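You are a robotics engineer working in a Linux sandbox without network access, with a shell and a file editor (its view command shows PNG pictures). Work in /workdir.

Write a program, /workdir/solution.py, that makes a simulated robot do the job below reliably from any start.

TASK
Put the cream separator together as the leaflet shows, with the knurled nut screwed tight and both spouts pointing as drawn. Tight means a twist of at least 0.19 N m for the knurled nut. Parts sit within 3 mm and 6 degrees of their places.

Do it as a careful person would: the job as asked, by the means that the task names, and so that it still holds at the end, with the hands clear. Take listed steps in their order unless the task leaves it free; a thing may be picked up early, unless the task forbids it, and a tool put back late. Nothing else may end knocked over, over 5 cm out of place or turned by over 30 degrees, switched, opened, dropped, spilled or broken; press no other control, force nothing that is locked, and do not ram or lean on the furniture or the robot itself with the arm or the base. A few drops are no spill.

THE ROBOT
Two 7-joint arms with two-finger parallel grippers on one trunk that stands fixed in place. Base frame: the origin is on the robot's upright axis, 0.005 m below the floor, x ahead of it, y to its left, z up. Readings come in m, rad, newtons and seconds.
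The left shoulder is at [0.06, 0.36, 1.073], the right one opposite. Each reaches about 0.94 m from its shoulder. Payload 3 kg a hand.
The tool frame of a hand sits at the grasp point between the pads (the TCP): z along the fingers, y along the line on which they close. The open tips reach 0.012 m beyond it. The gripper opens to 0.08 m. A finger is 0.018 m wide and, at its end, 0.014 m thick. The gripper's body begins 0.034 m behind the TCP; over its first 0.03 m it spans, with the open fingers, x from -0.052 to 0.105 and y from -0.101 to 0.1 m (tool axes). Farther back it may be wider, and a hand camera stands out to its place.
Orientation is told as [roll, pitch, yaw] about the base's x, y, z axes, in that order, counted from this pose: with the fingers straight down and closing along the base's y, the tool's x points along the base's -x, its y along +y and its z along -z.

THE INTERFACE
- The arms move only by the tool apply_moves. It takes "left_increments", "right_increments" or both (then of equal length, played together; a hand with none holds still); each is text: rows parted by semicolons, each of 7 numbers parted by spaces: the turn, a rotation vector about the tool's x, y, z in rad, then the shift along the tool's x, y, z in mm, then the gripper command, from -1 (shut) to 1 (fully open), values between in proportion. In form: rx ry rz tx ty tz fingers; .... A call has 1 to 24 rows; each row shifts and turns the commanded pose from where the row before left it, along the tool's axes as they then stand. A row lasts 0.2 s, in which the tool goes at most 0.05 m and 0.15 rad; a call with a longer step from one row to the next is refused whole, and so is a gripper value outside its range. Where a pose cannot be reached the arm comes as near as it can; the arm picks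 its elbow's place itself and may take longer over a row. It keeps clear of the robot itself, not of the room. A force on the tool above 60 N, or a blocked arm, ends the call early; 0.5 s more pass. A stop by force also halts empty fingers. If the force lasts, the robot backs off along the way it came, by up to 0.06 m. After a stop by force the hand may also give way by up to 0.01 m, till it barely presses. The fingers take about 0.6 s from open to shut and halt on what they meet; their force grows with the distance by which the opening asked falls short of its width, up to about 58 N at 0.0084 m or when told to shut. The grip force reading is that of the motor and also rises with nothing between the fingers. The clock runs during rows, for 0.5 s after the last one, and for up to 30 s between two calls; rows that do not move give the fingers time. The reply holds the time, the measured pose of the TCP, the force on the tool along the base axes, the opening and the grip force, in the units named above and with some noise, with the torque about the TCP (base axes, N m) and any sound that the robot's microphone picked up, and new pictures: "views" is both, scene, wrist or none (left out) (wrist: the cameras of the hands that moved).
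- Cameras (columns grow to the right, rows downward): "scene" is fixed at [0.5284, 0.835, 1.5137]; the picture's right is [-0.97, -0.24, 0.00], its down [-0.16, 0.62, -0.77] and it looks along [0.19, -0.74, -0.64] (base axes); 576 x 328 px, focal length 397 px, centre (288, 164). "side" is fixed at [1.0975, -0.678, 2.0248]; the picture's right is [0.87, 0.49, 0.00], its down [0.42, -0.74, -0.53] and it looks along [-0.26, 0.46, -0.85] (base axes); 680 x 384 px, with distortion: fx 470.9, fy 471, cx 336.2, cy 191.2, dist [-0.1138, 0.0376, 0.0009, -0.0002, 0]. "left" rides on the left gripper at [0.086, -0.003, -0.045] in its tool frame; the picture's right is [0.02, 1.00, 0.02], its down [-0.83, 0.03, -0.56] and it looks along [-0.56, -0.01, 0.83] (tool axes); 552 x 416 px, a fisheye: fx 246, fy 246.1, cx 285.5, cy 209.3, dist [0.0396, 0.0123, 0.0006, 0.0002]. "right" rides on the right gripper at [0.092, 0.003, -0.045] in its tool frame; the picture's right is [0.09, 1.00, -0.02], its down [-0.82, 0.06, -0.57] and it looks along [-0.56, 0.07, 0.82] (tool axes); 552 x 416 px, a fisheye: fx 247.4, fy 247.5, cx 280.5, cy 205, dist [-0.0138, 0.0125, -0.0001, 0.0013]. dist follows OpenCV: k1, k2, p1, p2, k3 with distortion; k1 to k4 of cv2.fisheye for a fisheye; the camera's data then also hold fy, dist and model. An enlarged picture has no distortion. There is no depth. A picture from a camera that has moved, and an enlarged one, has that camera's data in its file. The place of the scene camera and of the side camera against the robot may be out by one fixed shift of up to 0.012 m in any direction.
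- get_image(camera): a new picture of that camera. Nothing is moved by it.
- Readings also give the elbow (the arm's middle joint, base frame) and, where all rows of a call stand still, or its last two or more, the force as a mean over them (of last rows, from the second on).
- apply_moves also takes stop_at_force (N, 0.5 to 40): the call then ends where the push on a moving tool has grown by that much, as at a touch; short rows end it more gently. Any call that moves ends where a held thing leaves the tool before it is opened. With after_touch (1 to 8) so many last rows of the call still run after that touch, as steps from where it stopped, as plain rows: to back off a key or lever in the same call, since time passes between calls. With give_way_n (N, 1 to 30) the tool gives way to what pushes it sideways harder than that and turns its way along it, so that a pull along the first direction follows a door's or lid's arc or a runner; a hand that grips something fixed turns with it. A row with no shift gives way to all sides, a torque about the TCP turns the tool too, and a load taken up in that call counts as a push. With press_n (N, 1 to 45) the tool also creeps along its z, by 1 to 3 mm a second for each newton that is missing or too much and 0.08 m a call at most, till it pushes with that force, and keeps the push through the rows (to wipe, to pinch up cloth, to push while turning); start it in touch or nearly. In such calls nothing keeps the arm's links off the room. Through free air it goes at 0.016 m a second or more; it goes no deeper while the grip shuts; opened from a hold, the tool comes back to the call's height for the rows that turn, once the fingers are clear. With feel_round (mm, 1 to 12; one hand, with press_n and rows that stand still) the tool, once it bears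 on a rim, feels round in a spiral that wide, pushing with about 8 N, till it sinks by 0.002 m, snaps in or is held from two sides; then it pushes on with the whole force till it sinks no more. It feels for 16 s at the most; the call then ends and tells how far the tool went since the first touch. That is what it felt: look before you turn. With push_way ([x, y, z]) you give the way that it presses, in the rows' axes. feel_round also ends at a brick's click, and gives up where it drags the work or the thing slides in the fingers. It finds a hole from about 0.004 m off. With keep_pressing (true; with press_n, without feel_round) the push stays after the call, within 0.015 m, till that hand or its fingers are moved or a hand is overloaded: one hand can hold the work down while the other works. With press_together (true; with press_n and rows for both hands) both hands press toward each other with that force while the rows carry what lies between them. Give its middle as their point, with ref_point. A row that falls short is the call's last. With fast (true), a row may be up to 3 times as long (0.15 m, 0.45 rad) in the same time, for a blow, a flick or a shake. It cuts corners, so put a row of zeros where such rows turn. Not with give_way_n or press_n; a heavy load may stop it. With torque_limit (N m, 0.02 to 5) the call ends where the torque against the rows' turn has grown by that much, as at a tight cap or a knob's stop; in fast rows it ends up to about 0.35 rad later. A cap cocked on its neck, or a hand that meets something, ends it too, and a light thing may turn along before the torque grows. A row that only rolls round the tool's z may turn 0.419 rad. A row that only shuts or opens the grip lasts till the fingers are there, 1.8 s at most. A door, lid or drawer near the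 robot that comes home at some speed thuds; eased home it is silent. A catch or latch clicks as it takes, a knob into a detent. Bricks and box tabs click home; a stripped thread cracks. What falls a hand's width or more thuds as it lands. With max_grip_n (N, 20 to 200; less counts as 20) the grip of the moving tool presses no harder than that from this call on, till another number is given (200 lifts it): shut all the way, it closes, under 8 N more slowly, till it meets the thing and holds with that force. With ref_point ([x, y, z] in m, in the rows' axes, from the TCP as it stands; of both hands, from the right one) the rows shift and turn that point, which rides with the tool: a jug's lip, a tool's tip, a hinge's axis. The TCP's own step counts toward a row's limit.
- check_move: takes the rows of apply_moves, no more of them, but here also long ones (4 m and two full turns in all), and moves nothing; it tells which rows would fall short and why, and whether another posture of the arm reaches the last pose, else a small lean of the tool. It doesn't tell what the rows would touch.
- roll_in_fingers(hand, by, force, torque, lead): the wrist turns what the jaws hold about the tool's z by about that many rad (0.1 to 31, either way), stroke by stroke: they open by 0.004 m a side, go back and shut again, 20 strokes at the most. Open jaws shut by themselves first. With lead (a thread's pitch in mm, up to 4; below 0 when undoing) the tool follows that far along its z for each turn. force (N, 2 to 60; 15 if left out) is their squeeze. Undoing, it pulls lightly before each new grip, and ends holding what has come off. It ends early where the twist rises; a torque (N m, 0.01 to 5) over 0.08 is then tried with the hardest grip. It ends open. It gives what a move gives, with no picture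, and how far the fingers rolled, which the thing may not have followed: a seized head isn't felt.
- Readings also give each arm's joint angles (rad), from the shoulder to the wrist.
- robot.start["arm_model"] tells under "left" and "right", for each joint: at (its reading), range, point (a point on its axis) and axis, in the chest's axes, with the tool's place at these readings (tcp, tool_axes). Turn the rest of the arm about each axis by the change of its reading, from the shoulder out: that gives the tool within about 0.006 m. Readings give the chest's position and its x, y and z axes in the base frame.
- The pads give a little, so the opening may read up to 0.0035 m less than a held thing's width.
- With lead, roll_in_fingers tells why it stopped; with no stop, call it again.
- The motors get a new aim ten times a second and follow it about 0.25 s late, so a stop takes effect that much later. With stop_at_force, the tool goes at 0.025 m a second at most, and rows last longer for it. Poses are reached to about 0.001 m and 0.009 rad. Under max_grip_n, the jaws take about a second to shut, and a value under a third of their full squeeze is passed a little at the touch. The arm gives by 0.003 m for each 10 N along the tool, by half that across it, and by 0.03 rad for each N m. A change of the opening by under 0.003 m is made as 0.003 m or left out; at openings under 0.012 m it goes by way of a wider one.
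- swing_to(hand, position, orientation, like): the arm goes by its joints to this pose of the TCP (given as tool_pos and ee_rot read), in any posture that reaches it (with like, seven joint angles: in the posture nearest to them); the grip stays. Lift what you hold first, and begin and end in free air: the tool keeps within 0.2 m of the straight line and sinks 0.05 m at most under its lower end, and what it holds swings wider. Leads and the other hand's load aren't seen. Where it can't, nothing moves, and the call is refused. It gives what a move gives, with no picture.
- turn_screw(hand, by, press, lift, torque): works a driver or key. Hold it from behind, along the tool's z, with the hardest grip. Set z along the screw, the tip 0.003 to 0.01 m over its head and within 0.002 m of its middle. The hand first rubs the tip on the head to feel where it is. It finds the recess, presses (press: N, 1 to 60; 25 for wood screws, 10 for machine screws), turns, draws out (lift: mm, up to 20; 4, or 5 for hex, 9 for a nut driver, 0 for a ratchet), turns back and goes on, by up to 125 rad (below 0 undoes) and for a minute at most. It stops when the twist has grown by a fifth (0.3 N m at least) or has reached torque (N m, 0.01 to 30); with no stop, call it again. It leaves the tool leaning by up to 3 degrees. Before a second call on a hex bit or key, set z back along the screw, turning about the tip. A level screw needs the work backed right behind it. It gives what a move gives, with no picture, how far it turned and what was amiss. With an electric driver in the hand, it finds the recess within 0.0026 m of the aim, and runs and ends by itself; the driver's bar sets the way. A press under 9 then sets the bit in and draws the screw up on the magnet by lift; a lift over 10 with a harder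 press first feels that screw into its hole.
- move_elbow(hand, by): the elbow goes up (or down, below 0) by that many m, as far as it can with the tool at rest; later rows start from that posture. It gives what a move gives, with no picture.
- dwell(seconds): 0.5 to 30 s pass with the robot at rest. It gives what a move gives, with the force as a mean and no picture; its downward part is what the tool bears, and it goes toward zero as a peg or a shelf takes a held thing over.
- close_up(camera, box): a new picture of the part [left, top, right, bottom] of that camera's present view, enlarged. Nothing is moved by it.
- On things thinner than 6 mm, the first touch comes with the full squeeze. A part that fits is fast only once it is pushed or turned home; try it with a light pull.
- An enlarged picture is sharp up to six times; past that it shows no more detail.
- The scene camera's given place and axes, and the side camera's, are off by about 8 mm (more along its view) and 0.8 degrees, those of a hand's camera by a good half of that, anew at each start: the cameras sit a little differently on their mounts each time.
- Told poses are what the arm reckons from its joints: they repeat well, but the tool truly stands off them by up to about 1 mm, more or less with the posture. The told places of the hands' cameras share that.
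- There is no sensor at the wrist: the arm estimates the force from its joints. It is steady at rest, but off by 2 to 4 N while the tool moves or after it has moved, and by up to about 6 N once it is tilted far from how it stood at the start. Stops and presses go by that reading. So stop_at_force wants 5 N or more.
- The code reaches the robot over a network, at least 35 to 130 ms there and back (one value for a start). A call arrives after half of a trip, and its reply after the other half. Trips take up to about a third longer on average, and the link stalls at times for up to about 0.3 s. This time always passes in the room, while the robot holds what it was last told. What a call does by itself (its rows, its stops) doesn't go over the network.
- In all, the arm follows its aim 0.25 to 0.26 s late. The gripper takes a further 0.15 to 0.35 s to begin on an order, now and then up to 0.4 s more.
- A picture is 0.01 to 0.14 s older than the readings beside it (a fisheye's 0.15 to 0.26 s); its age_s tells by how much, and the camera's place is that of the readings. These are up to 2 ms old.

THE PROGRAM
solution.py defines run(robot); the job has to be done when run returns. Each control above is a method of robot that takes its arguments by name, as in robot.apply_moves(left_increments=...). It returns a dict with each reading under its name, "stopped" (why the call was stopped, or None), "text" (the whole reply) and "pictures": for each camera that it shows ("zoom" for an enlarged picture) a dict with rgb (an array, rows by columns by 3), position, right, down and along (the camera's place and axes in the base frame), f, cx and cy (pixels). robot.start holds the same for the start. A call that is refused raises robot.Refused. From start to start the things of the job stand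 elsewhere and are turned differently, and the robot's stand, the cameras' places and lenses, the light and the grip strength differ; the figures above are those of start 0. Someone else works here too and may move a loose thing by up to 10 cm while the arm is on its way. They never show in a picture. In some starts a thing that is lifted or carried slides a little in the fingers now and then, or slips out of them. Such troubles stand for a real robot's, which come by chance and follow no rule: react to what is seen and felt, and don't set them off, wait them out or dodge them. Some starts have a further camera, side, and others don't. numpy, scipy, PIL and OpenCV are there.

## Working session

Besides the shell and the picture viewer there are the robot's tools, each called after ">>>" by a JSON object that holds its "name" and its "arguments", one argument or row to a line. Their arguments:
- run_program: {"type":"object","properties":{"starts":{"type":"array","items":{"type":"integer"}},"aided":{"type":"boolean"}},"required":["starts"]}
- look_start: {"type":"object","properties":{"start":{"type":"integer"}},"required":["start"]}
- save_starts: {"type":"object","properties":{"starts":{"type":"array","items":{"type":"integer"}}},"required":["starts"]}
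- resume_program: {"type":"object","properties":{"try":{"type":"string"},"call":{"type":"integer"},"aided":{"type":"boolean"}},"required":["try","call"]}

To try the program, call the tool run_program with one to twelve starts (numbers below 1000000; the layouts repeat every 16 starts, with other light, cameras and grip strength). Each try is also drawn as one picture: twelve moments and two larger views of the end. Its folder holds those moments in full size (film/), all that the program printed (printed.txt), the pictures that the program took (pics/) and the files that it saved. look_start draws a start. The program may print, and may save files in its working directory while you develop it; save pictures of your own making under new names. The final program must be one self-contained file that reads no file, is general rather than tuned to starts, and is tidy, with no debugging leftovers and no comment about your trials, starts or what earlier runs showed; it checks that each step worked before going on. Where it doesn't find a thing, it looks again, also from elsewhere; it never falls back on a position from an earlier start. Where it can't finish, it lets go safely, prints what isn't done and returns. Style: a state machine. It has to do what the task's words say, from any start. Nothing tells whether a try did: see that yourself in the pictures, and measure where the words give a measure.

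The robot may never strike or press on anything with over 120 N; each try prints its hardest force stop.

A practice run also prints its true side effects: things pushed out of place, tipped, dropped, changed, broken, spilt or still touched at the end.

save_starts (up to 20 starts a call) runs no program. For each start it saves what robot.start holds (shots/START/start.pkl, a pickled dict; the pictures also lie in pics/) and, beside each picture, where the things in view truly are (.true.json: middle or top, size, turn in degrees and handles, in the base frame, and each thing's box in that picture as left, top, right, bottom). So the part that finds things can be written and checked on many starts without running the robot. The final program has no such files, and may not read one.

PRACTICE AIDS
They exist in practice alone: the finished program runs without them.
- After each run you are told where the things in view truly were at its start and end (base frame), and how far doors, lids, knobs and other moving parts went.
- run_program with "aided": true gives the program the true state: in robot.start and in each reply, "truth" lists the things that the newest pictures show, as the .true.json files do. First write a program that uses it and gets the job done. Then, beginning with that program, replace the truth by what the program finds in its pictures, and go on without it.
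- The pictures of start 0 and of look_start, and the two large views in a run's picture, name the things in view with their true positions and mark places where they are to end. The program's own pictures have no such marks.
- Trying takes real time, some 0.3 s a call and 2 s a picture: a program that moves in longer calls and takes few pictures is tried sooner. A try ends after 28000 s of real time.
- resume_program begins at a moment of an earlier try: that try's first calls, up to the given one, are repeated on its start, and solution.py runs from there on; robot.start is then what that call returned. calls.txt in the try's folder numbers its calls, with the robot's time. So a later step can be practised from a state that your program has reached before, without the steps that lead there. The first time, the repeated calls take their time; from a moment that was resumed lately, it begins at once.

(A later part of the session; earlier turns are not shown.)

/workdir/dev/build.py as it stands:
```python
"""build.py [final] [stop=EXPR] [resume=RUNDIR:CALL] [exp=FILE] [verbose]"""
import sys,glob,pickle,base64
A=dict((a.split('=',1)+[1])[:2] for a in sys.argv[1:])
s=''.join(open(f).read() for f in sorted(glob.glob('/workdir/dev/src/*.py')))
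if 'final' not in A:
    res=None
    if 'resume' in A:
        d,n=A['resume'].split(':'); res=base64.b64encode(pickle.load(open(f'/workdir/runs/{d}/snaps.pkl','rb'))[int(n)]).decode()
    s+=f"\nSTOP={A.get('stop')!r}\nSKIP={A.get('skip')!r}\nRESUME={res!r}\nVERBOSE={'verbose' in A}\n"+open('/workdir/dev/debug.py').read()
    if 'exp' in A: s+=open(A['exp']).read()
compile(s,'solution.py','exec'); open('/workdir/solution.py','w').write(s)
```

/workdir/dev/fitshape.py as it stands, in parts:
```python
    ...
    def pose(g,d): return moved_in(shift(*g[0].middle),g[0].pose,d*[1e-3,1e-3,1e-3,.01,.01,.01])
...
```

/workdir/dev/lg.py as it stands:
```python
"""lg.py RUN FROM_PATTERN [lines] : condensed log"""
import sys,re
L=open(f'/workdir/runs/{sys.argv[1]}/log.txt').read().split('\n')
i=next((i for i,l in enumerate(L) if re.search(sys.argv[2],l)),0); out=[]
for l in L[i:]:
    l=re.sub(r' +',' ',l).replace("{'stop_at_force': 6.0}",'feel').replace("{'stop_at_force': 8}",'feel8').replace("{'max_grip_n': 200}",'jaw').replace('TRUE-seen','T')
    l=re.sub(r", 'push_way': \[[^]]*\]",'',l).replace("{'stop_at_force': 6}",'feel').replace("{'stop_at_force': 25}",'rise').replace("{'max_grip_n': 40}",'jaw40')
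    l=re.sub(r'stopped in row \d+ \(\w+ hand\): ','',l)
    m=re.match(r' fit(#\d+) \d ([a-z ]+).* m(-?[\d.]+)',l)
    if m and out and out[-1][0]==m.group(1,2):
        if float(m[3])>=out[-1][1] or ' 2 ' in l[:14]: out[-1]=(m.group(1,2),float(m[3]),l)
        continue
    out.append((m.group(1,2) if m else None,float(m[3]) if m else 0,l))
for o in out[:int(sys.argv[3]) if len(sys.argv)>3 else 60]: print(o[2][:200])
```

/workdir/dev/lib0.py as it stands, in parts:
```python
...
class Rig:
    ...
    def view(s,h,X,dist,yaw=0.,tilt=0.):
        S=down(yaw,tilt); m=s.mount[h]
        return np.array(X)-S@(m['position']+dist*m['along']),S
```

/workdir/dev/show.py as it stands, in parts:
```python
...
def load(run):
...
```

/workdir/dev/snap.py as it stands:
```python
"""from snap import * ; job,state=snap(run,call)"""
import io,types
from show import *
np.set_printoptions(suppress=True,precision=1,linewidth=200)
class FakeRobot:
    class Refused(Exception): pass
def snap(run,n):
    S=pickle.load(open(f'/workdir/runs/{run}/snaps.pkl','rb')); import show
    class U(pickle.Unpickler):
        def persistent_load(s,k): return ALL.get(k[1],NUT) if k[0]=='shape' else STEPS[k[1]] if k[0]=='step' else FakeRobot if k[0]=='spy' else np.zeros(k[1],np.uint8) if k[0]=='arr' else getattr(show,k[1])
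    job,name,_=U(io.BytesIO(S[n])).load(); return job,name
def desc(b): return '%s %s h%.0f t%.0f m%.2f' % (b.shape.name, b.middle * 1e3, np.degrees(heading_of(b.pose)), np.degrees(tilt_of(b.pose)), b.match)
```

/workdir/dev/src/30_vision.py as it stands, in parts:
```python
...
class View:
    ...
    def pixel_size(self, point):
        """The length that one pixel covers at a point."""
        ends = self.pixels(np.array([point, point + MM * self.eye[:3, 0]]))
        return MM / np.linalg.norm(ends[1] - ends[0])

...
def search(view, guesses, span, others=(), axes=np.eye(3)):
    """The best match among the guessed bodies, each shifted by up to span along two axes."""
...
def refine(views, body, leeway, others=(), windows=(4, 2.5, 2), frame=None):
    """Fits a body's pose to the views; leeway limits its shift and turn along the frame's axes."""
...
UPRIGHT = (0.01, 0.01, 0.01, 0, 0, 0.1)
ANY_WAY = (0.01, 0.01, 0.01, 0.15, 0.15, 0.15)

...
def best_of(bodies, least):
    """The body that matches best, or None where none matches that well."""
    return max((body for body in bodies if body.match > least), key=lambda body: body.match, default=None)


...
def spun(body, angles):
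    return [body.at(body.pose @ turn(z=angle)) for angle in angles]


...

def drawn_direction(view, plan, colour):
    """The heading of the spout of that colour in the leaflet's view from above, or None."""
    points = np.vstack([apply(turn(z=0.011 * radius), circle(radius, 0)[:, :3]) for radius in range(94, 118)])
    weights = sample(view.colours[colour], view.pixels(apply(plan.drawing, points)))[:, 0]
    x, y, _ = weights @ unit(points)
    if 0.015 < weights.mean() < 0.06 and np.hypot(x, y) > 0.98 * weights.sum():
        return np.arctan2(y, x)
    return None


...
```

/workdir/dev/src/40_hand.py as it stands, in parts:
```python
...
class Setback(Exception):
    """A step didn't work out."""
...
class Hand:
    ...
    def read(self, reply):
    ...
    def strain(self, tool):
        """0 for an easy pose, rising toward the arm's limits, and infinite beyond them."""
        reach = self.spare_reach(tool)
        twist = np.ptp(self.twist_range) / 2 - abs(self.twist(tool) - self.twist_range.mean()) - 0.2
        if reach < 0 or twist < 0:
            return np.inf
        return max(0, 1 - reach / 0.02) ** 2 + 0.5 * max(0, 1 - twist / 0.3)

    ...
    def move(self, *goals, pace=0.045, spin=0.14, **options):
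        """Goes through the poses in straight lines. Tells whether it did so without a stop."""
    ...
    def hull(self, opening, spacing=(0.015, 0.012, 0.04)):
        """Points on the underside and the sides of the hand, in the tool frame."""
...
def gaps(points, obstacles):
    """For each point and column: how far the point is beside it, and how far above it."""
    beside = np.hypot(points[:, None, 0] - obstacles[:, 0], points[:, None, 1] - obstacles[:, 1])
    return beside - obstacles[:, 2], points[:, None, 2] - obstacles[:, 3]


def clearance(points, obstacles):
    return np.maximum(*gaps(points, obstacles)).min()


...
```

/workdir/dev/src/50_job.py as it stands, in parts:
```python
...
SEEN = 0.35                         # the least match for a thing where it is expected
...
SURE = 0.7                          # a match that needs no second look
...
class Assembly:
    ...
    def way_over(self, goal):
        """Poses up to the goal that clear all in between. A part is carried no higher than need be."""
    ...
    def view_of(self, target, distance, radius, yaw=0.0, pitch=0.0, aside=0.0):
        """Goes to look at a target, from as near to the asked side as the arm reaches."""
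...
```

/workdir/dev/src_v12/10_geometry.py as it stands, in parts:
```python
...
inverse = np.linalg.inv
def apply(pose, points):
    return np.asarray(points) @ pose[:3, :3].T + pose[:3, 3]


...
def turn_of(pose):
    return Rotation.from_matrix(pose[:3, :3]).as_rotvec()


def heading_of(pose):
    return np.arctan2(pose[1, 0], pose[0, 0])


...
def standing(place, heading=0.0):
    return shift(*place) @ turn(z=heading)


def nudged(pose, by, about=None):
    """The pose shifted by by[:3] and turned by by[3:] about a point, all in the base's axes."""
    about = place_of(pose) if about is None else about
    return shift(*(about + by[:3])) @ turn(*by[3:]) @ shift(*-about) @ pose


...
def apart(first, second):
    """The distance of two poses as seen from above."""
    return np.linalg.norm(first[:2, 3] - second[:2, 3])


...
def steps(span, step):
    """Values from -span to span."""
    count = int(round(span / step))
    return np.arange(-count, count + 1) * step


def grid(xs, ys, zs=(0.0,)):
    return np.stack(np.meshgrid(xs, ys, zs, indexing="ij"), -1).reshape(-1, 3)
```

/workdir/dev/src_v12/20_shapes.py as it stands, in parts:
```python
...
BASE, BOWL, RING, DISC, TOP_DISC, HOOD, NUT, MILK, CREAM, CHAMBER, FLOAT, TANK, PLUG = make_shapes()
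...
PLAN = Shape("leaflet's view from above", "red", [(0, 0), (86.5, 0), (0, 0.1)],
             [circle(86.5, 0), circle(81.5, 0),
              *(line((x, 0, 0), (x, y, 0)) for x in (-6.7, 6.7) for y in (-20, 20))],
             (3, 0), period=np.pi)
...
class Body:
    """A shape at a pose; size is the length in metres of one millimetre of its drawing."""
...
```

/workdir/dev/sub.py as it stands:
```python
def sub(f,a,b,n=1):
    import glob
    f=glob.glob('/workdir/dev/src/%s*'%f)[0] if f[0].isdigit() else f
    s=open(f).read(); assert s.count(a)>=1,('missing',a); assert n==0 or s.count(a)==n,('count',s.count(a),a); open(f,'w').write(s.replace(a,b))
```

```bash
cd /workdir/dev && cat > lf2.py <<'EOF'
from snap import *
import time
out=pickle.load(open('/tmp/lf.pkl','rb'))
L=(0.01, 0.01, 0.01, 0.02, 0.05, 0.15)
rows=[]
for st,(run,R) in sorted(out.items(),key=lambda k:(k[0]%16,k[0])):
    g=sorted(R[-2]['fits'],key=lambda g:-g[3])[0]
    plan=Body(PLAN,g[1],g[2]); view=view_of(R[-1])
    sizes = plan.size * (1 + steps(0.08, 0.02))
    a=refine([view], search(view, [Body(PLAN, plan.pose, size) for size in sizes], 0.012), L, (), (5, 4, 2.5, 2))
    t=time.time()
    fits=[refine([view], search(view, spun(Body(PLAN, plan.pose, size),steps(0.15,0.05)), 0.012), L, (), (5, 4, 2.5, 2)) for size in sizes]
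    b=best_of(fits,0); t=time.time()-t
    c=refine([view],b,L,(),(3,2))
    s='%3d %2d'%(st,st%16)
    row=[]
    for p in (a,b,c):
        d=[drawn_direction(view,p,sh.colour) for sh in (MILK,CREAM)]
        d=[np.nan if x is None else np.degrees(x) for x in d]
        s+=' | %.3f m%.2f %7.1f %7.1f'%(p.size*1e3,p.match,*d); row.append([p.match,*d])
    rows.append(row)
    if st%16 in (4,6,12): print(s,'%.1f'%t)
rows=np.array(rows)
np.set_printoptions(precision=2)
e=rows[:,:,1:]-120*np.sign(rows[:,:,1:])
print('min match',rows[:,:,0].min(0)); print('max err',np.nanmax(abs(e),0)); print('rms',np.sqrt(np.nanmean(e**2,0))); print('nan',np.isnan(e).sum(0))
EOF
python3 lf2.py
```

```text
 52  4 | 0.321 m0.75   120.1  -119.9 | 0.321 m0.76   121.1  -119.2 | 0.321 m0.76   120.4  -119.6 0.8
 68  4 | 0.315 m0.75   120.0  -120.0 | 0.315 m0.70   123.8  -116.4 | 0.315 m0.74   121.8  -118.1 0.8
 84  4 | 0.328 m0.55   115.2  -126.7 | 0.315 m0.78   120.0  -120.1 | 0.315 m0.78   120.0  -120.0 0.8
100  4 | 0.328 m0.48   116.6  -125.7 | 0.328 m0.48   116.6  -125.7 | 0.328 m0.50   116.9  -125.3 0.8
 38  6 | 0.321 m0.75   120.1  -119.9 | 0.328 m0.73   121.1  -118.9 | 0.328 m0.75   120.5  -119.5 0.8
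 54  6 | 0.317 m0.75   120.0  -120.0 | 0.317 m0.75   120.0  -120.0 | 0.317 m0.75   120.1  -119.9 0.8
 70  6 | 0.321 m0.79   120.0  -119.9 | 0.321 m0.78   121.2  -119.0 | 0.321 m0.78   120.6  -119.5 0.7
 86  6 | 0.328 m0.78   119.9  -120.1 | 0.328 m0.76   121.2  -118.9 | 0.328 m0.77   120.5  -119.6 0.8
102  6 | 0.323 m0.76   120.0  -119.9 | 0.323 m0.77   121.4  -118.8 | 0.323 m0.77   120.6  -119.5 0.8
 44 12 | 0.306 m0.76   120.0  -120.0 | 0.312 m0.74   121.1  -119.1 | 0.312 m0.76   120.5  -119.6 0.7
 60 12 | 0.315 m0.75   120.1  -119.9 | 0.315 m0.75   120.1  -119.9 | 0.315 m0.75   120.1  -119.9 0.7
 76 12 | 0.312 m0.80   119.9  -120.1 | 0.312 m0.79   121.1  -119.0 | 0.312 m0.80   120.5  -119.5 0.7
 92 12 | 0.312 m0.75   120.0  -120.0 | 0.312 m0.73   120.9  -119.2 | 0.312 m0.74   120.6  -119.6 0.7
min match [0.48 0.48 0.5 ]
max err [[4.76 6.71]
 [3.79 5.67]
 [3.14 5.25]]
rms [[0.69 1.03]
 [0.86 0.96]
 [0.53 0.7 ]]
nan [[0 0]
 [0 0]
 [0 0]]
```

```bash
cd /workdir/dev && cat > lf3.py <<'EOF'
from snap import *
out=pickle.load(open('/tmp/lf.pkl','rb'))
L=(0.01, 0.01, 0.01, 0.02, 0.05, 0.15)
ims=[]
for st in (52,68,84,100):
    run,R=out[st]
    g=sorted(R[-2]['fits'],key=lambda g:-g[3])[0]
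    plan=Body(PLAN,g[1],g[2]); view=view_of(R[-1])
    print(st,'first',plan.pose[:3,3]*1e3,'pix',view.pixel_size(plan.middle)*1e3, view.picture['rgb'].shape)
    for size in plan.size * (1 + steps(0.08, 0.02)):
        s=search(view, [Body(PLAN, plan.pose, size)], 0.012)
        b=refine([view], s, L, (), (5, 4, 2.5, 2))
        print('   %.3f'%(size*1e3),(s.pose[:3,3]-plan.pose[:3,3])*1e3,'%.2f -> %.2f'%(s.match,b.match),np.degrees(turn_of(b.pose@inverse(plan.pose))))
EOF
python3 lf3.py
```

```text
52 first [948.6  -3.4 770.1] pix 0.18465161774723104 (552, 552, 3)
   0.290 [ 7.7 -2.1  0. ] 0.23 -> 0.22 [ 0.2 -0.9  1.3]
   0.296 [ 0.9 -1.7  0. ] 0.27 -> 0.46 [ 0.2  0.  -6.4]
   0.302 [ 1.7 -1.9  0. ] 0.33 -> 0.46 [ 0.2 -0.  -6.4]
   0.309 [ 2.4 -2.4  0. ] 0.41 -> 0.42 [0.5 1.4 0.1]
   0.315 [ 0.9 -1.7  0. ] 0.50 -> 0.75 [ 0.1  0.5 -6.2]
   0.321 [ 1.5 -1.9  0. ] 0.52 -> 0.75 [ 0.1  0.5 -6.2]
   0.328 [ 1.9 -2.6  0. ] 0.49 -> 0.52 [0.5 1.8 1.9]
   0.334 [ 3.2 -1.7  0. ] 0.39 -> 0.42 [ 0.1 -1.6 -3.5]
   0.340 [ 2.4 -1.7  0. ] 0.30 -> 0.41 [ 0.1  0.5 -5.9]
68 first [947.4  -2.2 770.6] pix 0.19405134373095698 (552, 552, 3)
   0.290 [ 0.2 -4.7  0. ] 0.21 -> 0.25 [ 0.   2.1 -5.7]
   0.296 [ 1.7 -2.6  0. ] 0.27 -> 0.46 [ 0.1  0.1 -7.8]
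   0.302 [ 0.6 -1.9  0. ] 0.38 -> 0.44 [ 0.   2.1 -3. ]
   0.309 [ 0.  -2.8  0. ] 0.41 -> 0.48 [-0.2  2.5  0.1]
   0.315 [ 1.7 -2.4  0. ] 0.50 -> 0.75 [-0.1  0.8 -7.7]
   0.321 [ 1.5 -3.2  0. ] 0.45 -> 0.65 [ 0.6 -0.6 -6.1]
   0.328 [ 1.5 -3.9  0. ] 0.46 -> 0.54 [ 0.1  1.2 -1.2]
   0.334 [ 1.7 -4.3  0. ] 0.38 -> 0.47 [ 0.3 -0.4  0.8]
   0.340 [ 1.7 -4.9  0. ] 0.29 -> 0.38 [ 0.1 -1.5  3.9]
84 first [948.4  -2.6 770.7] pix 0.1980929640564407 (552, 552, 3)
   0.290 [ 9.6 -1.3  0. ] 0.19 -> 0.20 [-0.2 -0.9  6.1]
   0.296 [ 0.6 -2.4  0. ] 0.26 -> 0.46 [ 0.1  0.3 -7.5]
   0.302 [ 1.7 -2.4  0. ] 0.29 -> 0.46 [ 0.1  0.2 -7.5]
   0.309 [ 2.1 -3.   0. ] 0.42 -> 0.44 [ 0.3  0.7 -0.3]
   0.315 [ 0.6 -2.4  0. ] 0.51 -> 0.78 [ 0.1  0.5 -7.4]
   0.321 [ 1.7 -2.4  0. ] 0.48 -> 0.78 [ 0.1  0.4 -7.4]
   0.328 [ 1.9 -3.   0. ] 0.52 -> 0.55 [0.3 1.3 0.6]
   0.334 [ 2.1 -3.6  0. ] 0.41 -> 0.47 [ 0.5 -1.6  2.3]
   0.340 [1.1 0.  0. ] 0.31 -> 0.44 [-0.3 -1.3  0.1]
100 first [949.2  -5.2 770.9] pix 0.18479552400230045 (552, 552, 3)
   0.290 [6.  0.2 0. ] 0.24 -> 0.25 [ 0.2 -1.9  3. ]
   0.296 [ 0.  -2.4  0. ] 0.26 -> 0.27 [ 0.  -0.1  0.7]
   0.302 [ 1.5 -1.7  0. ] 0.31 -> 0.42 [ 0.2  0.6 -5. ]
   0.309 [ 0.  -1.5  0. ] 0.38 -> 0.47 [-0.4  2.2 -3.2]
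   0.315 [ 1.9 -0.4  0. ] 0.42 -> 0.53 [-0.3  1.4 -5. ]
   0.321 [ 1.7 -1.7  0. ] 0.42 -> 0.51 [-0.2  1.5 -4. ]
   0.328 [ 1.5 -2.4  0. ] 0.43 -> 0.48 [ 0.   0.4 -3.7]
   0.334 [ 1.7 -3.   0. ] 0.38 -> 0.46 [-0.1  0.2 -1.9]
   0.340 [ 1.7 -3.6  0. ] 0.31 -> 0.36 [-0.1 -1.4  1. ]
```

```bash
cd /workdir/dev && sed -n 1,105p src/10_geometry.py | grep -n "def nudged" -A8; python3 - <<'EOF'
s=open('/workdir/dev/lf2.py').read()
s=s.replace("""    fits=[refine([view], search(view, spun(Body(PLAN, plan.pose, size),steps(0.15,0.05)), 0.012), L, (), (5, 4, 2.5, 2)) for size in sizes]
""","""    poses=[nudged(plan.pose, np.r_[np.zeros(5), off], plan.middle) for off in steps(0.21,0.07)]
    fits=[refine([view], search(view, [Body(PLAN, pose, size) for size in sizes], 0.012), L, (), (5, 4, 2.5, 2)) for pose in poses]
""")
open('/workdir/dev/lf2.py','w').write(s)
EOF
python3 lf2.py
```

```text
67:def nudged(pose, by, about=None):
68-    """The pose shifted by by[:3] and turned by by[3:] about a point, all in the base's axes."""
69-    about = place_of(pose) if about is None else about
70-    return shift(*(about + by[:3])) @ turn(*by[3:]) @ shift(*-about) @ pose
71-
72-
73-def moved_in(frame, pose, by):
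74-    """The pose shifted by by[:3] and turned by by[3:], along and about the axes of a frame."""
75-    return frame @ shift(*by[:3]) @ turn(*by[3:]) @ inverse(frame) @ pose
 52  4 | 0.321 m0.75   120.1  -119.9 | 0.328 m0.75   120.1  -119.8 | 0.328 m0.75   120.1  -119.8 0.7
 68  4 | 0.315 m0.75   120.0  -120.0 | 0.328 m0.76   120.0  -119.9 | 0.328 m0.76   120.0  -120.0 0.7
 84  4 | 0.328 m0.55   115.2  -126.7 | 0.321 m0.79   120.0  -120.0 | 0.321 m0.78   120.0  -120.0 0.7
100  4 | 0.328 m0.48   116.6  -125.7 | 0.328 m0.76   120.1  -119.9 | 0.328 m0.76   120.1  -119.9 0.7
 38  6 | 0.321 m0.75   120.1  -119.9 | 0.328 m0.75   120.1  -119.9 | 0.328 m0.75   120.1  -119.9 0.8
 54  6 | 0.317 m0.75   120.0  -120.0 | 0.330 m0.76   120.1  -119.9 | 0.330 m0.76   120.1  -119.9 0.8
 70  6 | 0.321 m0.79   120.0  -119.9 | 0.328 m0.79   120.0  -119.9 | 0.328 m0.79   119.9  -120.0 0.8
 86  6 | 0.328 m0.78   119.9  -120.1 | 0.328 m0.78   119.9  -120.1 | 0.328 m0.78   119.9  -120.1 0.7
102  6 | 0.323 m0.76   120.0  -119.9 | 0.317 m0.76   120.0  -120.0 | 0.317 m0.76   120.0  -119.9 0.7
 44 12 | 0.306 m0.76   120.0  -120.0 | 0.312 m0.77   120.1  -119.9 | 0.312 m0.77   120.1  -120.0 0.8
 60 12 | 0.315 m0.75   120.1  -119.9 | 0.315 m0.75   120.1  -119.9 | 0.315 m0.75   120.1  -119.9 0.8
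 76 12 | 0.312 m0.80   119.9  -120.1 | 0.312 m0.80   120.0  -120.0 | 0.312 m0.80   119.9  -120.0 0.8
 92 12 | 0.312 m0.75   120.0  -120.0 | 0.312 m0.75   120.1  -119.9 | 0.312 m0.75   120.0  -119.9 0.7
min match [0.48 0.73 0.73]
max err [[4.76 6.71]
 [0.38 0.35]
 [0.31 0.38]]
rms [[0.69 1.03]
 [0.13 0.14]
 [0.1  0.1 ]]
nan [[0 0]
 [0 0]
 [0 0]]
```

```bash
cd /workdir/dev && ls -d src_v* | tail -3; cp -r src src_v13 2>/dev/null; grep -n "sizes = plan.size" -A5 src/50_job.py
```

```text
src_v7
src_v8
src_v9
263:            sizes = plan.size * (1 + steps(0.08, 0.02))
264-            plan = search(view, [Body(PLAN, plan.pose, size) for size in sizes], 0.012)
265-            plan = refine([view], plan, (0.01, 0.01, 0.01, 0.02, 0.05, 0.15), (), (5, 4, 2.5, 2))
266-            drawn = {shape: drawn_direction(view, plan, shape.colour) for shape in (MILK, CREAM)}
267-            if plan.match > SEEN and None not in drawn.values():
268-                self.drawn = {**drawn, PLUG: np.pi / 2}
```

```bash
cd /workdir/dev && python3 - <<'EOF'
import pickle,numpy as np
np.set_printoptions(suppress=True,precision=2,linewidth=200)
J=pickle.load(open('/workdir/runs/094_start105/joints.pkl','rb'))
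last=None
for r in J:
    q=np.array(r[2])
    if last is None or abs(q-last)[:3].max()>0.35:
        print(r[0],q,np.array(r[4])); last=q
EOF
python3 lg.py 094_start105 "reach|free spot|unwind|swing" 20 | cut -c1-200
```

```text
1 -0.534 2.332
 grip bowl bottom right yaw -160 lean 0.45 reach 0.016 room 0.020
@93 t200 r219/323MB approach bowl bottom left
 fit#97 1 bowl bottom [849.2 -38.1 737.9] h-0.4 t0.0 m0.80 
 fit#99 2 bowl bottom [849.3 -38.3 737.9] h-0.4 t0.0 m0.67 
@99 t214 r229/323MB take bowl bottom right
 #103 feel8 [849.3 -38.5 789.5] F [1.0, -0.7, 0.8] Tz 0.06 o 0.0354 0.0 
 #104 jaw40 [849.3 -38.5 788.3] F [0.6, -1.2, -1.0] Tz 0.08 o 0.0183 44.1 
 #105 rise [849.1 -38.7 818.6] F [-0.4, -1.0, -1.0] Tz 0.16 o 0.0183 43.6 
@105 t224 r235/323MB carry bowl bottom right
@106 t227 r239/323MB line_up bowl bottom right
 fit#107 1 bowl bottom [715. 94.9 848.5] h7.5 t0.2 m0.79 
 fit#108 1 base [714.9 95. 737.9] h0.0 t0.0 m0.67 
 in hand: shift [ 0.3 -0. 0.1] turn [-0. 0.2 0.3]
@108 t227 r243/323MB lower bowl bottom right
 #112 feel [715.2 95.2 859.3] F [1.1, 0.5, 2.3] Tz 0.12 o 0.0183 44.4 
@112 t234 r250/323MB let_go bowl bottom right
 #113 jaw [715.2 95.2 859.3] F [0.9, 0.6, -0.1] Tz 0.12 o 0.0312 0.0 
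 #114 rise [715. 95.3 906.8] F [0.2, -0.2, -1.0] Tz -0.14 o 0.0312 0.0 
@114 t238 r253/323MB check bowl bottom right
 fit#116 1 bowl bottom [715.6 94.8 808.7] h9.4 t0.2 m0.76 Traceback (most recent call last):
  File "<stdin>", line 7, in <module>
IndexError: invalid index to scalar variable.
```

```bash
cd /workdir/dev && python3 - <<'EOF'
from sub import sub
sub('50','''            sizes = plan.size * (1 + steps(0.08, 0.02))
            plan = search(view, [Body(PLAN, plan.pose, size) for size in sizes], 0.012)
            plan = refine([view], plan, (0.01, 0.01, 0.01, 0.02, 0.05, 0.15), (), (5, 4, 2.5, 2))
            drawn = {shape: drawn_direction(view, plan, shape.colour) for shape in (MILK, CREAM)}
            if plan.match > SEEN and None not in drawn.values():
''','''            plan = fit_plan(view, plan)
            drawn = {shape: drawn_direction(view, plan, shape.colour) for shape in (MILK, CREAM)}
            if plan.match > SURE - 0.05 * (self.setbacks + 1) and None not in drawn.values():
''')
sub('30','''def drawn_direction(view, plan, colour):''','''def fit_plan(view, plan):
    """Fits the leaflet's view from above. The leaflet may stand a little askew."""
    sizes = plan.size * (1 + steps(0.08, 0.02))
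    poses = [nudged(plan.pose, np.r_[np.zeros(5), askew]) for askew in steps(0.28, 0.07)]
    found = [search(view, [Body(PLAN, pose, size) for size in sizes], 0.012) for pose in poses]
    return best_of([refine([view], body, PROPPED_UP, (), (5, 4, 2.5, 2, 2)) for body in found], -1)


def drawn_direction(view, plan, colour):''')
sub('30','''ANY_WAY = (0.01''','''PROPPED_UP = (0.01, 0.01, 0.01, 0.02, 0.05, 0.15)
ANY_WAY = (0.01''')
import pickle,numpy as np
np.set_printoptions(suppress=True,precision=2,linewidth=200)
J=np.array(pickle.load(open('/workdir/runs/094_start105/joints.pkl','rb')))
print(J.shape)
last=None
for r in J:
    q=r[8:15]
    if last is None or abs(q-last)[[0,2]].max()>0.45:
        print(int(r[0]),q,r[18:21]); last=q
EOF
grep -n "reach)\|free spot\|swing" /workdir/runs/094_start105/printed.txt | head -20 | cut -c1-160
```

```text
(175, 21)
1 [ 0.29  0.16  0.1   1.78 -0.02  1.2   0.39] [ 0.62 -0.14  1.1 ]
16 [ 0.84  0.51 -0.08  1.69 -0.28  0.76  1.06] [0.59 0.12 0.96]
26 [ 0.01 -0.43 -0.2   2.33 -0.07  1.16 -0.17] [ 0.49 -0.45  1.14]
95 [ 0.58  0.5  -0.31  1.77  0.29  0.56 -2.57] [ 0.75 -0.15  0.97]
144 [ 0.92 -0.74 -0.83  2.33 -0.53  1.39  0.3 ] [ 0.47 -0.41  1.14]
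208 [ 2.29 -0.7  -2.12  2.1  -0.87  0.75  0.1 ] [ 0.63 -0.27  0.87]
216 [ 2.86 -1.51 -1.57  1.35 -1.53  1.51  0.14] [0.7  0.01 0.9 ]
242 [ 1.28 -1.3  -0.96  2.31 -0.95  1.79  0.5 ] [ 0.45 -0.46  1.13]
244 [-0.4  -0.52 -0.01  2.33 -0.01  1.33 -0.41] [ 0.42 -0.52  1.17]
1:carry: the right arm didn't get there (out of reach)
2:carry: the right arm didn't get there (out of reach)
3:carry: the right arm didn't get there (out of reach)
4:set_down: there is no free spot for the cone disc
5:carry: the right arm didn't get there (out of reach)
6:carry: the right arm didn't get there (out of reach)
7:set_down: there is no free spot for the cone disc
8:carry: the right arm didn't get there (out of reach)
9:carry: the right arm didn't get there (out of reach)
10:set_down: there is no free spot for the cone disc
11:carry: the right arm didn't get there (out of reach)
12:carry: the right arm didn't get there (out of reach)
13:set_down: there is no free spot for the cone disc
```

```bash
cd /workdir/dev && python3 - <<'EOF'
import pickle,numpy as np,glob,os
np.set_printoptions(suppress=True,precision=2,linewidth=200)
J=np.array(pickle.load(open('/workdir/runs/094_start105/joints.pkl','rb')))
last=None
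for r in J:
    q=r[8:15]
    if 85<r[0]<222 and (last is None or abs(q-last).max()>0.15):
        print(int(r[0]),q,r[18:21]); last=q
print()
for f in sorted(glob.glob('/workdir/runs/*/joints.pkl')):
    J=np.array(pickle.load(open(f,'rb')))
    if len(J)<150: continue
    s=f.split('/')[3]
    for q in (J[:,1:8],J[:,8:15]):
        s+='  | j1 %.2f %.2f j3 %.2f %.2f n>.6 %3d n>.9 %3d'%(q[:,0].min(),q[:,0].max(),q[:,2].min(),q[:,2].max(),(abs(q[:,2])>0.6).sum(),(abs(q[:,2])>0.9).sum())
    print(s)
EOF
python3 - <<'EOF'
import pickle,glob
s=pickle.load(open(sorted(glob.glob('/workdir/shots/*/start.pkl'))[0],'rb'))
m=s['arm_model']['right']
for k in m: print(k,m[k])
EOF
```

```text
86 [ 0.13 -0.59 -0.44  2.33 -0.24  1.36 -0.19] [ 0.42 -0.52  1.17]
95 [ 0.58  0.5  -0.31  1.77  0.29  0.56 -2.57] [ 0.75 -0.15  0.97]
96 [ 0.47  1.01 -0.13  1.09  0.13  0.59 -3.16] [ 0.85 -0.04  0.9 ]
103 [ 0.46  1.24 -0.12  0.97  0.15  0.48 -3.16] [ 0.85 -0.04  0.79]
106 [ 0.72  0.8  -0.13  1.48  0.07  0.42 -3.04] [0.72 0.1  0.9 ]
115 [ 0.76  0.97 -0.35  0.88  0.3   1.33 -1.63] [0.72 0.07 0.97]
117 [ 0.59  1.04 -0.38  1.02  0.32  1.48 -1.68] [ 0.72 -0.1   0.85]
125 [ 0.58  1.19 -0.38  0.98  0.36  1.39 -1.69] [ 0.71 -0.1   0.77]
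131 [ 0.73  0.92 -0.41  1.16  0.91  1.15 -0.15] [0.72 0.06 0.93]
142 [ 0.93  1.06 -0.61  0.9   0.54  1.31  0.14] [0.7  0.1  0.93]
144 [ 0.92 -0.74 -0.83  2.33 -0.53  1.39  0.3 ] [ 0.47 -0.41  1.14]
145 [ 0.74 -0.9  -0.82  2.29 -0.61  1.55  0.16] [ 0.42 -0.52  1.17]
208 [ 2.29 -0.7  -2.12  2.1  -0.87  0.75  0.1 ] [ 0.63 -0.27  0.87]
212 [ 2.41 -0.84 -2.28  2.05 -1.03  0.67  0.2 ] [ 0.63 -0.27  0.79]
216 [ 2.86 -1.51 -1.57  1.35 -1.53  1.51  0.14] [0.7  0.01 0.9 ]
221 [ 2.85 -1.33 -1.62  1.32 -1.34  1.5   0.13] [0.7  0.01 0.97]

056_start49  | j1 -0.46 0.64 j3 -0.23 0.49 n>.6   0 n>.9   0  | j1 -0.40 0.69 j3 -0.45 0.84 n>.6  11 n>.9   0
056_start50  | j1 -0.48 0.61 j3 -0.27 0.64 n>.6   5 n>.9   0  | j1 -0.30 0.79 j3 -0.53 0.82 n>.6  10 n>.9   0
056_start51  | j1 -2.41 0.73 j3 -0.29 2.31 n>.6  53 n>.9   9  | j1 -0.92 0.64 j3 -0.38 0.78 n>.6  35 n>.9   0
056_start52  | j1 -1.85 0.70 j3 -0.22 2.17 n>.6  26 n>.9   1  | j1 -0.50 2.02 j3 -2.56 0.72 n>.6  82 n>.9  11
056_start53  | j1 0.01 1.14 j3 -0.57 0.25 n>.6   0 n>.9   0  | j1 -0.80 0.58 j3 -0.20 0.72 n>.6  47 n>.9   0
056_start54  | j1 -1.11 0.74 j3 -0.31 0.93 n>.6  10 n>.9   1  | j1 -0.63 0.63 j3 -0.21 0.65 n>.6  42 n>.9   0
056_start55  | j1 -1.13 0.91 j3 -0.38 0.91 n>.6   6 n>.9   1  | j1 -0.54 0.64 j3 -0.45 0.58 n>.6   0 n>.9   0
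056_start56  | j1 -1.50 0.77 j3 -0.31 1.74 n>.6   6 n>.9   3  | j1 -0.40 1.88 j3 -2.50 0.50 n>.6  19 n>.9   3
059_start55  | j1 -0.59 0.91 j3 -0.38 0.41 n>.6   0 n>.9   0  | j1 -0.97 0.72 j3 -0.24 0.93 n>.6  42 n>.9   1
059_start57  | j1 -1.33 0.61 j3 -0.24 1.24 n>.6  67 n>.9   2  | j1 -1.40 2.86 j3 -1.92 0.92 n>.6  45 n>.9   7
059_start58  | j1 -0.85 0.86 j3 -0.34 0.69 n>.6  10 n>.9   0  | j1 -0.61 0.90 j3 -0.78 0.63 n>.6  54 n>.9   0
059_start59  | j1 -0.69 0.64 j3 -0.23 0.84 n>.6  25 n>.9   0  | j1 -0.16 0.81 j3 -0.65 0.50 n>.6   2 n>.9   0
059_start60  | j1 -0.56 0.74 j3 -0.27 0.57 n>.6   0 n>.9   0  | j1 -0.74 0.56 j3 -0.19 0.70 n>.6   4 n>.9   0
059_start62  | j1 -0.20 0.97 j3 -0.42 0.41 n>.6   0 n>.9   0  | j1 -0.60 0.62 j3 -0.33 0.86 n>.6  16 n>.9   0
059_start63  | j1 -0.27 0.63 j3 -0.41 0.44 n>.6   0 n>.9   0  | j1 -0.50 0.81 j3 -0.30 0.61 n>.6  25 n>.9   0
059_start64  | j1 -0.73 0.72 j3 -0.29 0.85 n>.6  41 n>.9   0  | j1 -0.44 0.78 j3 -0.44 0.73 n>.6  15 n>.9   0
059_start65  | j1 -0.38 0.71 j3 -0.27 0.48 n>.6   0 n>.9   0  | j1 -1.20 0.67 j3 -0.18 0.93 n>.6  60 n>.9   3
059_start66  | j1 -0.30 0.84 j3 -0.80 0.45 n>.6   3 n>.9   0  | j1 -1.33 0.87 j3 -0.66 0.94 n>.6  57 n>.9   4
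059_start67  | j1 -2.42 0.85 j3 -0.38 2.33 n>.6   9 n>.9   7  | j1 -0.43 0.62 j3 -0.22 0.83 n>.6  10 n>.9   0
063_start61  | j1 -1.05 0.85 j3 -0.33 0.89 n>.6  25 n>.9   0  | j1 -0.38 0.87 j3 -0.75 0.71 n>.6  32 n>.9   0
065_start68  | j1 -2.17 0.68 j3 -0.23 2.47 n>.6  21 n>.9  17  | j1 -0.67 0.82 j3 -0.66 0.60 n>.6   1 n>.9   0
065_start69  | j1 -0.23 0.89 j3 -0.37 0.47 n>.6   0 n>.9   0  | j1 -0.58 0.55 j3 -0.22 0.64 n>.6   1 n>.9   0
065_start70  | j1 -2.41 0.74 j3 -0.39 2.33 n>.6  12 n>.9   8  | j1 -0.71 0.67 j3 -0.24 0.80 n>.6  66 n>.9   0
065_start71  | j1 -0.30 0.96 j3 -0.47 0.50 n>.6   0 n>.9   0  | j1 -0.69 0.62 j3 -0.21 0.74 n>.6  29 n>.9   0
065_start72  | j1 -1.36 0.73 j3 -0.31 0.98 n>.6  12 n>.9   8  | j1 -0.28 1.06 j3 -0.77 0.49 n>.6  20 n>.9   0
065_start73  | j1 -1.32 0.62 j3 -0.25 1.00 n>.6  26 n>.9   7  | j1 -0.24 0.85 j3 -0.43 0.74 n>.6   6 n>.9   0
065_start74  | j1 -1.38 0.85 j3 -0.33 1.55 n>.6  22 n>.9  10  | j1 -0.56 2.07 j3 -2.47 0.62 n>.6  73 n>.9   6
065_start75  | j1 -0.65 0.64 j3 -0.29 0.94 n>.6  41 n>.9   1  | j1 -0.19 0.81 j3 -0.69 0.53 n>.6   2 n>.9   0
066_start74  | j1 -0.80 0.37 j3 -0.16 0.96 n>.6  28 n>.9   3  | j1 -0.77 0.98 j3 -0.95 0.60 n>.6  86 n>.9   1
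071_start72  | j1 -0.06 0.86 j3 -0.33 0.62 n>.6   4 n>.9   0  | j1 -0.69 0.54 j3 -0.17 0.89 n>.6   5 n>.9   0
072_start76  | j1 -0.74 0.72 j3 -0.26 0.67 n>.6  18 n>.9   0  | j1 -0.57 0.55 j3 -0.15 0.69 n>.6  10 n>.9   0
072_start77  | j1 -0.93 1.21 j3 -0.62 1.05 n>.6  21 n>.9   1  | j1 -0.56 1.87 j3 -2.49 0.62 n>.6  46 n>.9   4
072_start78  | j1 -0.02 1.12 j3 -0.60 0.29 n>.6   0 n>.9   0  | j1 -0.47 0.63 j3 -0.48 0.52 n>.6   0 n>.9   0
072_start79  | j1 -2.47 0.63 j3 -0.53 2.35 n>.6   3 n>.9   2  | j1 -0.21 1.00 j3 -0.50 0.48 n>.6   0 n>.9   0
072_start80  | j1 -0.76 0.69 j3 -0.26 0.85 n>.6  35 n>.9   0  | j1 -0.55 1.06 j3 -0.59 0.75 n>.6  13 n>.9   0
072_start81  | j1 -0.39 0.70 j3 -0.30 0.42 n>.6   0 n>.9   0  | j1 -0.72 0.70 j3 -0.16 0.90 n>.6  55 n>.9   1
072_start82  | j1 -1.15 0.59 j3 -0.26 1.15 n>.6  22 n>.9   5  | j1 -1.32 1.98 j3 -2.56 1.05 n>.6  97 n>.9  12
072_start83  | j1 -2.46 0.72 j3 -0.26 2.36 n>.6  52 n>.9   5  | j1 -0.40 0.83 j3 -0.36 0.55 n>.6   0 n>.9   0
075_start82  | j1 -2.47 0.41 j3 -0.01 2.35 n>.6  48 n>.9  10  | j1 -1.32 0.77 j3 -0.47 0.98 n>.6  17 n>.9   9
081_start61  | j1 -0.93 0.51 j3 -0.18 1.13 n>.6  14 n>.9   4  | j1 -0.41 1.26 j3 -1.19 0.51 n>.6  57 n>.9   4
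086_start84  | j1 -2.44 0.80 j3 -0.33 2.33 n>.6  28 n>.9   9  | j1 -2.45 1.07 j3 -0.65 2.33 n>.6  51 n>.9  49
086_start85  | j1 -0.36 1.08 j3 -0.53 0.38 n>.6   0 n>.9   0  | j1 -0.57 0.63 j3 -0.67 0.66 n>.6  36 n>.9   0
086_start86  | j1 -1.07 0.79 j3 -0.33 0.93 n>.6   3 n>.9   1  | j1 -0.39 0.81 j3 -0.57 0.50 n>.6   0 n>.9   0
086_start87  | j1 -0.35 0.79 j3 -0.37 0.54 n>.6   0 n>.9   0  | j1 -1.28 1.03 j3 -0.77 0.92 n>.6  22 n>.9   5
086_start88  | j1 -0.35 0.80 j3 -0.32 0.55 n>.6   0 n>.9   0  | j1 -0.47 0.67 j3 -0.16 0.63 n>.6   5 n>.9   0
086_start89  | j1 -2.44 0.98 j3 -0.81 2.33 n>.6  26 n>.9  17  | j1 -0.15 0.87 j3 -0.48 0.43 n>.6   0 n>.9   0
086_start90  | j1 -0.70 0.78 j3 -0.25 0.55 n>.6   0 n>.9   0  | j1 -0.46 2.08 j3 -2.56 0.55 n>.6  47 n>.9   3
086_start91  | j1 -0.78 0.66 j3 -0.24 0.75 n>.6  11 n>.9   0  | j1 -0.41 0.82 j3 -0.68 0.60 n>.6   7 n>.9   0
093_start92  | j1 -0.24 0.81 j3 -0.49 0.48 n>.6   0 n>.9   0  | j1 -0.41 0.80 j3 -0.44 0.67 n>.6  10 n>.9   0
093_start93  | j1 -0.72 0.78 j3 -0.31 0.73 n>.6  19 n>.9   0  | j1 -0.52 2.10 j3 -2.56 0.62 n>.6  62 n>.9   3
093_start94  | j1 -0.39 1.03 j3 -0.50 0.40 n>.6   0 n>.9   0  | j1 -0.47 0.65 j3 -0.35 0.59 n>.6   0 n>.9   0
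093_start95  | j1 -1.04 0.62 j3 -0.35 0.91 n>.6  15 n>.9   1  | j1 -0.50 0.85 j3 -0.68 0.63 n>.6  22 n>.9   0
093_start96  | j1 -0.89 0.74 j3 -0.30 1.15 n>.6  32 n>.9   1  | j1 -0.43 1.15 j3 -0.91 0.56 n>.6  23 n>.9   1
093_start97  | j1 -0.47 0.65 j3 -0.24 0.58 n>.6   0 n>.9   0  | j1 -0.81 0.66 j3 -0.11 0.83 n>.6  20 n>.9   0
093_start98  | j1 -0.55 0.82 j3 -0.73 0.76 n>.6  10 n>.9   0  | j1 -0.24 1.06 j3 -0.88 0.50 n>.6  36 n>.9   0
093_start99  | j1 -2.38 0.82 j3 -0.32 2.30 n>.6  12 n>.9  12  | j1 -0.41 0.92 j3 -0.53 0.54 n>.6   0 n>.9   0
094_start100  | j1 -0.52 0.73 j3 -0.25 0.91 n>.6  38 n>.9   1  | j1 -0.50 0.81 j3 -0.21 0.58 n>.6   0 n>.9   0
094_start101  | j1 -0.18 0.96 j3 -0.40 0.44 n>.6   0 n>.9   0  | j1 -0.65 0.57 j3 -0.20 0.73 n>.6  21 n>.9   0
094_start102  | j1 -1.41 0.76 j3 -0.32 1.02 n>.6  55 n>.9  10  | j1 -0.34 0.69 j3 -0.54 0.52 n>.6   0 n>.9   0
094_start103  | j1 -0.74 0.76 j3 -0.25 0.64 n>.6   1 n>.9   0  | j1 -0.78 0.57 j3 -0.53 0.79 n>.6  29 n>.9   0
094_start104  | j1 -2.44 0.69 j3 -0.25 2.34 n>.6  37 n>.9  17  | j1 -0.39 0.67 j3 -0.31 0.52 n>.6   0 n>.9   0
094_start105  | j1 -2.46 0.70 j3 -0.28 2.35 n>.6  35 n>.9  11  | j1 -0.40 2.86 j3 -2.32 0.46 n>.6  84 n>.9  33
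094_start106  | j1 -0.33 0.78 j3 -0.57 0.48 n>.6   0 n>.9   0  | j1 -0.52 2.05 j3 -2.56 0.55 n>.6  59 n>.9   3
094_start107  | j1 -0.32 0.67 j3 -0.50 0.51 n>.6   0 n>.9   0  | j1 -0.44 0.81 j3 -0.24 0.58 n>.6   0 n>.9   0
at [0.09721, -0.29514, 0.13439, 2.44817, 0.04712, 0.98681, 0.19984]
range [[-2.86234, 2.86234], [-1.72788, 1.72788], [-2.86234, 2.86234], [0.10472, 3.03687], [-2.86234, 2.86234], [-0.57596, 3.12414], [-3.64774, 2.07694]]
point [[0.06, -0.36, 0.0], [0.06, -0.36, 0.0], [-0.0315, -0.3689, 0.3023], [0.0453, -0.3503, 0.3261], [0.403, -0.2738, 0.183], [0.403, -0.2738, 0.183], [0.4892, -0.2563, 0.076]]
axis [[0.0, 0.0, 1.0], [-0.0971, 0.9953, 0.0], [-0.2895, -0.0282, 0.9568], [-0.2238, 0.9738, -0.039], [0.8174, 0.1658, -0.5516], [-0.1986, 0.9801, 0.0003], [-0.0004, 0.0002, -1.0]]
slides [False, False, False, False, False, False, False]
tcp [0.4891, -0.2563, -0.024]
tool_axes [[-1.0, -0.0001, 0.0004], [-0.0001, 1.0, 0.0002], [-0.0004, 0.0002, -1.0]]
```

```bash
cd /workdir/dev && cat > sd.py <<'EOF'
from snap import *
S=pickle.load(open('/workdir/runs/094_start105/snaps.pkl','rb'))
ks=[k for k in S if 210<k<245]; print(ks)
for k in ks:
    job,name=snap('094_start105',k)
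    if name=='set_down': break
print(k,name)
self=job
part, grip, hand = self.part, self.grip, self.hand
finished = [*self.built[0].pose[:2, 3], 133 * self.size, self.table + 0.27]
obstacles = np.vstack([self.obstacles()[1:], finished])
spots = grid(np.arange(0.5, 0.9, 0.02), steps(0.5, 0.02), (self.table,))
spots = spots[self.table_top.find_simplex(spots[:, :2]) >= 0]
room = gaps(spots, obstacles)[0].min(1) - part.radius
print(len(spots),(room>0.015).sum(), room.max())
points = np.vstack([hand.hull(grip.opening), apply(grip.held, part.hull)])
now = heading_of(hand.pose @ grip.held)
for spot in spots[room>0.015][::4]:
    r=[(hand.strain(t),clearance(apply(t, points), obstacles)) for t in (standing(spot, now + off) @ inverse(grip.held) for off in steps(3,0.5))]
    print(spot*1e3,'%.2f'%min(a for a,b in r),'%.3f'%max(b for a,b in r))
for b in job.built+job.loose: print(desc(b))
EOF
python3 sd.py
```

```text
[211, 215, 216, 217, 218, 219, 220, 221, 222, 223, 224, 225, 226, 227, 228, 229, 230, 231, 232, 233, 234, 235, 236]
221 set_down
401 34 0.05133500670778127
[600.  240.  737.9] inf -0.001
[680.  360.  737.9] inf -0.007
[720.  320.  737.9] inf -0.009
[740.  320.  737.9] inf -0.011
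[760.  320.  737.9] inf -0.005
[780.  300.  737.9] inf -0.010
[800.  260.  737.9] inf -0.001
[820.  -60.  737.9] inf -0.001
[840.  -40.  737.9] inf 0.001
base [715.3  95.1 781.1] h0 t0 m0.00
bowl bottom [714.9  95.  845. ] h8 t0 m0.65
rubber ring [715.3  95.1 818.7] h-97 t0 m0.72
cone disc [714.8  96.4 825.9] h8 t0 m0.73
cone disc [714.6  96.4 830. ] h25 t0 m0.73
cone disc [715.2  96.7 834.9] h28 t0 m0.75
knurled nut [ 702.3 -174.2  753.6] h0 t0 m0.87
top disc [683.6 -43.7 770.8] h0 t0 m0.76
milk spout [ 863.2 -183.6  763.4] h151 t0 m0.70
bowl hood [620.9 169.8 761.8] h-13 t0 m0.66
float [642.5 307.3 751.9] h-8 t0 m0.76
milk tank [764.5 454.4 776.2] h4 t0 m0.73
tap plug [ 701.  -283.4  788. ] h-31 t0 m0.65
float chamber [839.1 166.4 759.4] h-3 t0 m0.77
cream spout [580.  468.8 755.2] h-94 t0 m0.68
```

```bash
cd /workdir/dev && python3 - <<'EOF'
import pickle,numpy as np,glob,os
np.set_printoptions(suppress=True,precision=2,linewidth=200)
for f in sorted(glob.glob('/workdir/runs/0[7-9]*/joints.pkl')):
    J=np.array(pickle.load(open(f,'rb')))
    if len(J)<150: continue
    for side,q,p in (('L',J[:,1:8],J[:,15:18]),('R',J[:,8:15],J[:,18:21])):
        for i in range(1,len(J)):
            if abs(q[i,2])>1.4 and abs(q[i-1,2])<=1.4:
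                print(f.split('/')[3],side,int(J[i,0]),q[i-1,:3],p[i-1],'->',q[i,:3],p[i])
EOF
grep -n "wound_up" src/*.py debug.py
```

```text
072_start77 R 739 [ 0.56  0.28 -0.89] [ 0.56 -0.53  0.91] -> [ 1.27  0.22 -1.44] [ 0.51 -0.45  0.91]
072_start79 L 83 [-0.88  0.49  1.12] [0.6  0.24 0.92] -> [-2.47  0.84  2.35] [0.42 0.52 1.17]
072_start82 R 499 [ 0.98  0.72 -0.98] [ 0.71 -0.25  0.95] -> [ 1.98  0.68 -2.56] [ 0.42 -0.51  1.17]
072_start83 L 87 [-0.61  0.62  1.04] [0.59 0.14 0.9 ] -> [-2.46  0.84  2.34] [0.42 0.52 1.17]
072_start83 L 390 [-0.08  1.    0.98] [0.77 0.06 1.09] -> [-2.46  0.78  2.36] [0.43 0.5  1.17]
075_start82 L 445 [-0.2   1.28  0.78] [0.91 0.2  0.89] -> [-2.45  0.78  2.34] [0.44 0.51 1.17]
086_start84 L 469 [-0.18  1.12  1.12] [0.71 0.01 0.92] -> [-2.31  0.84  2.3 ] [0.45 0.48 1.16]
086_start84 R 567 [-0.52  0.66  0.53] [ 0.64 -0.34  0.78] -> [-1.03  0.37  1.64] [ 0.56 -0.01  1.14]
086_start89 L 167 [-0.35  1.    1.03] [0.71 0.1  0.9 ] -> [-2.44  0.85  2.33] [0.42 0.52 1.17]
086_start90 R 440 [ 1.2   0.97 -1.1 ] [0.69 0.   0.99] -> [ 2.08  0.64 -2.53] [ 0.44 -0.48  1.16]
093_start93 R 500 [ 1.32  0.87 -1.06] [0.64 0.04 0.99] -> [ 2.1   0.65 -2.55] [ 0.44 -0.47  1.16]
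093_start99 L 301 [-0.04  1.03  0.97] [ 0.68 -0.04  0.91] -> [-2.29  0.87  2.3 ] [0.44 0.48 1.16]
094_start104 L 385 [-0.2   1.11  1.16] [ 0.72 -0.    0.99] -> [-2.32  0.83  2.31] [0.44 0.48 1.16]
094_start105 L 185 [-0.33  0.96  0.97] [0.72 0.1  0.9 ] -> [-2.46  0.85  2.35] [0.42 0.52 1.17]
094_start105 R 208 [ 0.74 -0.9  -0.82] [ 0.42 -0.52  1.17] -> [ 2.29 -0.7  -2.12] [ 0.63 -0.27  0.87]
094_start106 R 444 [ 1.32  0.94 -1.17] [ 0.66 -0.01  0.98] -> [ 2.05  0.63 -2.56] [ 0.43 -0.5   1.17]
src/40_hand.py:54:        self.wound_up = abs(reply[f"{self.side}_joint angles"][2]) > 0.9
src/50_job.py:151:        if hand.wound_up and not self.holding:
```

```bash
cd /workdir/dev && python3 - <<'EOF'
from sub import sub
sub('40','''        self.wound_up = abs(reply[f"{self.side}_joint angles"][2]) > 0.9
''','''        self.winding = abs(reply[f"{self.side}_joint angles"][2])
''')
sub('50','''        hand = self.hand
        if hand.wound_up and not self.holding:
            hand.move(*self.way_over(hand.rest))
            if hand.pose[2, 3] > self.table + 0.35:
                hand.unwind()
        if not hand.move(*self.way_over(goal)):
            raise Setback(f"the {hand.side} arm didn't get there ({hand.reply['stopped'] or 'out of reach'})")
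''','''        hand = self.hand
        if hand.winding > (WOUND_UP / 3 if hand.resting else WOUND_UP) and not self.laden:
            self.unwind()
        arrived = hand.move(*self.way_over(goal))
        if not (arrived or hand.reply["stopped"]) and hand.winding > WOUND_UP:
            self.unwind()
            arrived = hand.move(*self.way_over(goal))
        if not arrived:
            raise Setback(f"the {hand.side} arm didn't get there ({hand.reply['stopped'] or 'out of reach'})")

    def unwind(self):
        hand = self.hand
        hand.move(*self.way_over(hand.rest))
        if hand.pose[2, 3] > self.table + 0.35:
            hand.unwind()
''')
sub('50','''        if self.holding and self.grip.hand is hand:
            points''','''        if self.laden:
            points''')
sub('50','''    def obstacles(self, *without, floor=0.0):''','''    @property
    def laden(self):
        """Whether it is the working hand that holds a part."""
        return self.holding and self.grip.hand is self.hand

    def obstacles(self, *without, floor=0.0):''')
sub('50','''            if other is not hand and apart(other.aim, other.rest) > 0.02:''','''            if other is not hand and not other.resting:''')
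sub('40','''    def bearing(self, place):''','''    @property
    def resting(self):
        return apart(self.aim, self.rest) < 0.02

    def bearing(self, place):''')
sub('40','''WIDE_OPEN = 0.08
''','''WOUND_UP = 0.9                      # of the third joint; the first one then nears its limit
WIDE_OPEN = 0.08
''')
EOF
grep -n "travel\|unwind\|holding" debug.py | head; python3 build.py && echo built
```

```text
built
```

```bash
cd /workdir/dev && python3 - <<'EOF'
from sub import sub
sub('50','''        if hand.pose[2, 3] > self.table + 0.35:
            hand.unwind()
''','''        if hand.pose[2, 3] > self.table + 0.35:
            with suppress(self.robot.Refused):
                hand.unwind()
''')
EOF
python3 build.py && echo built
```

```text
built
```

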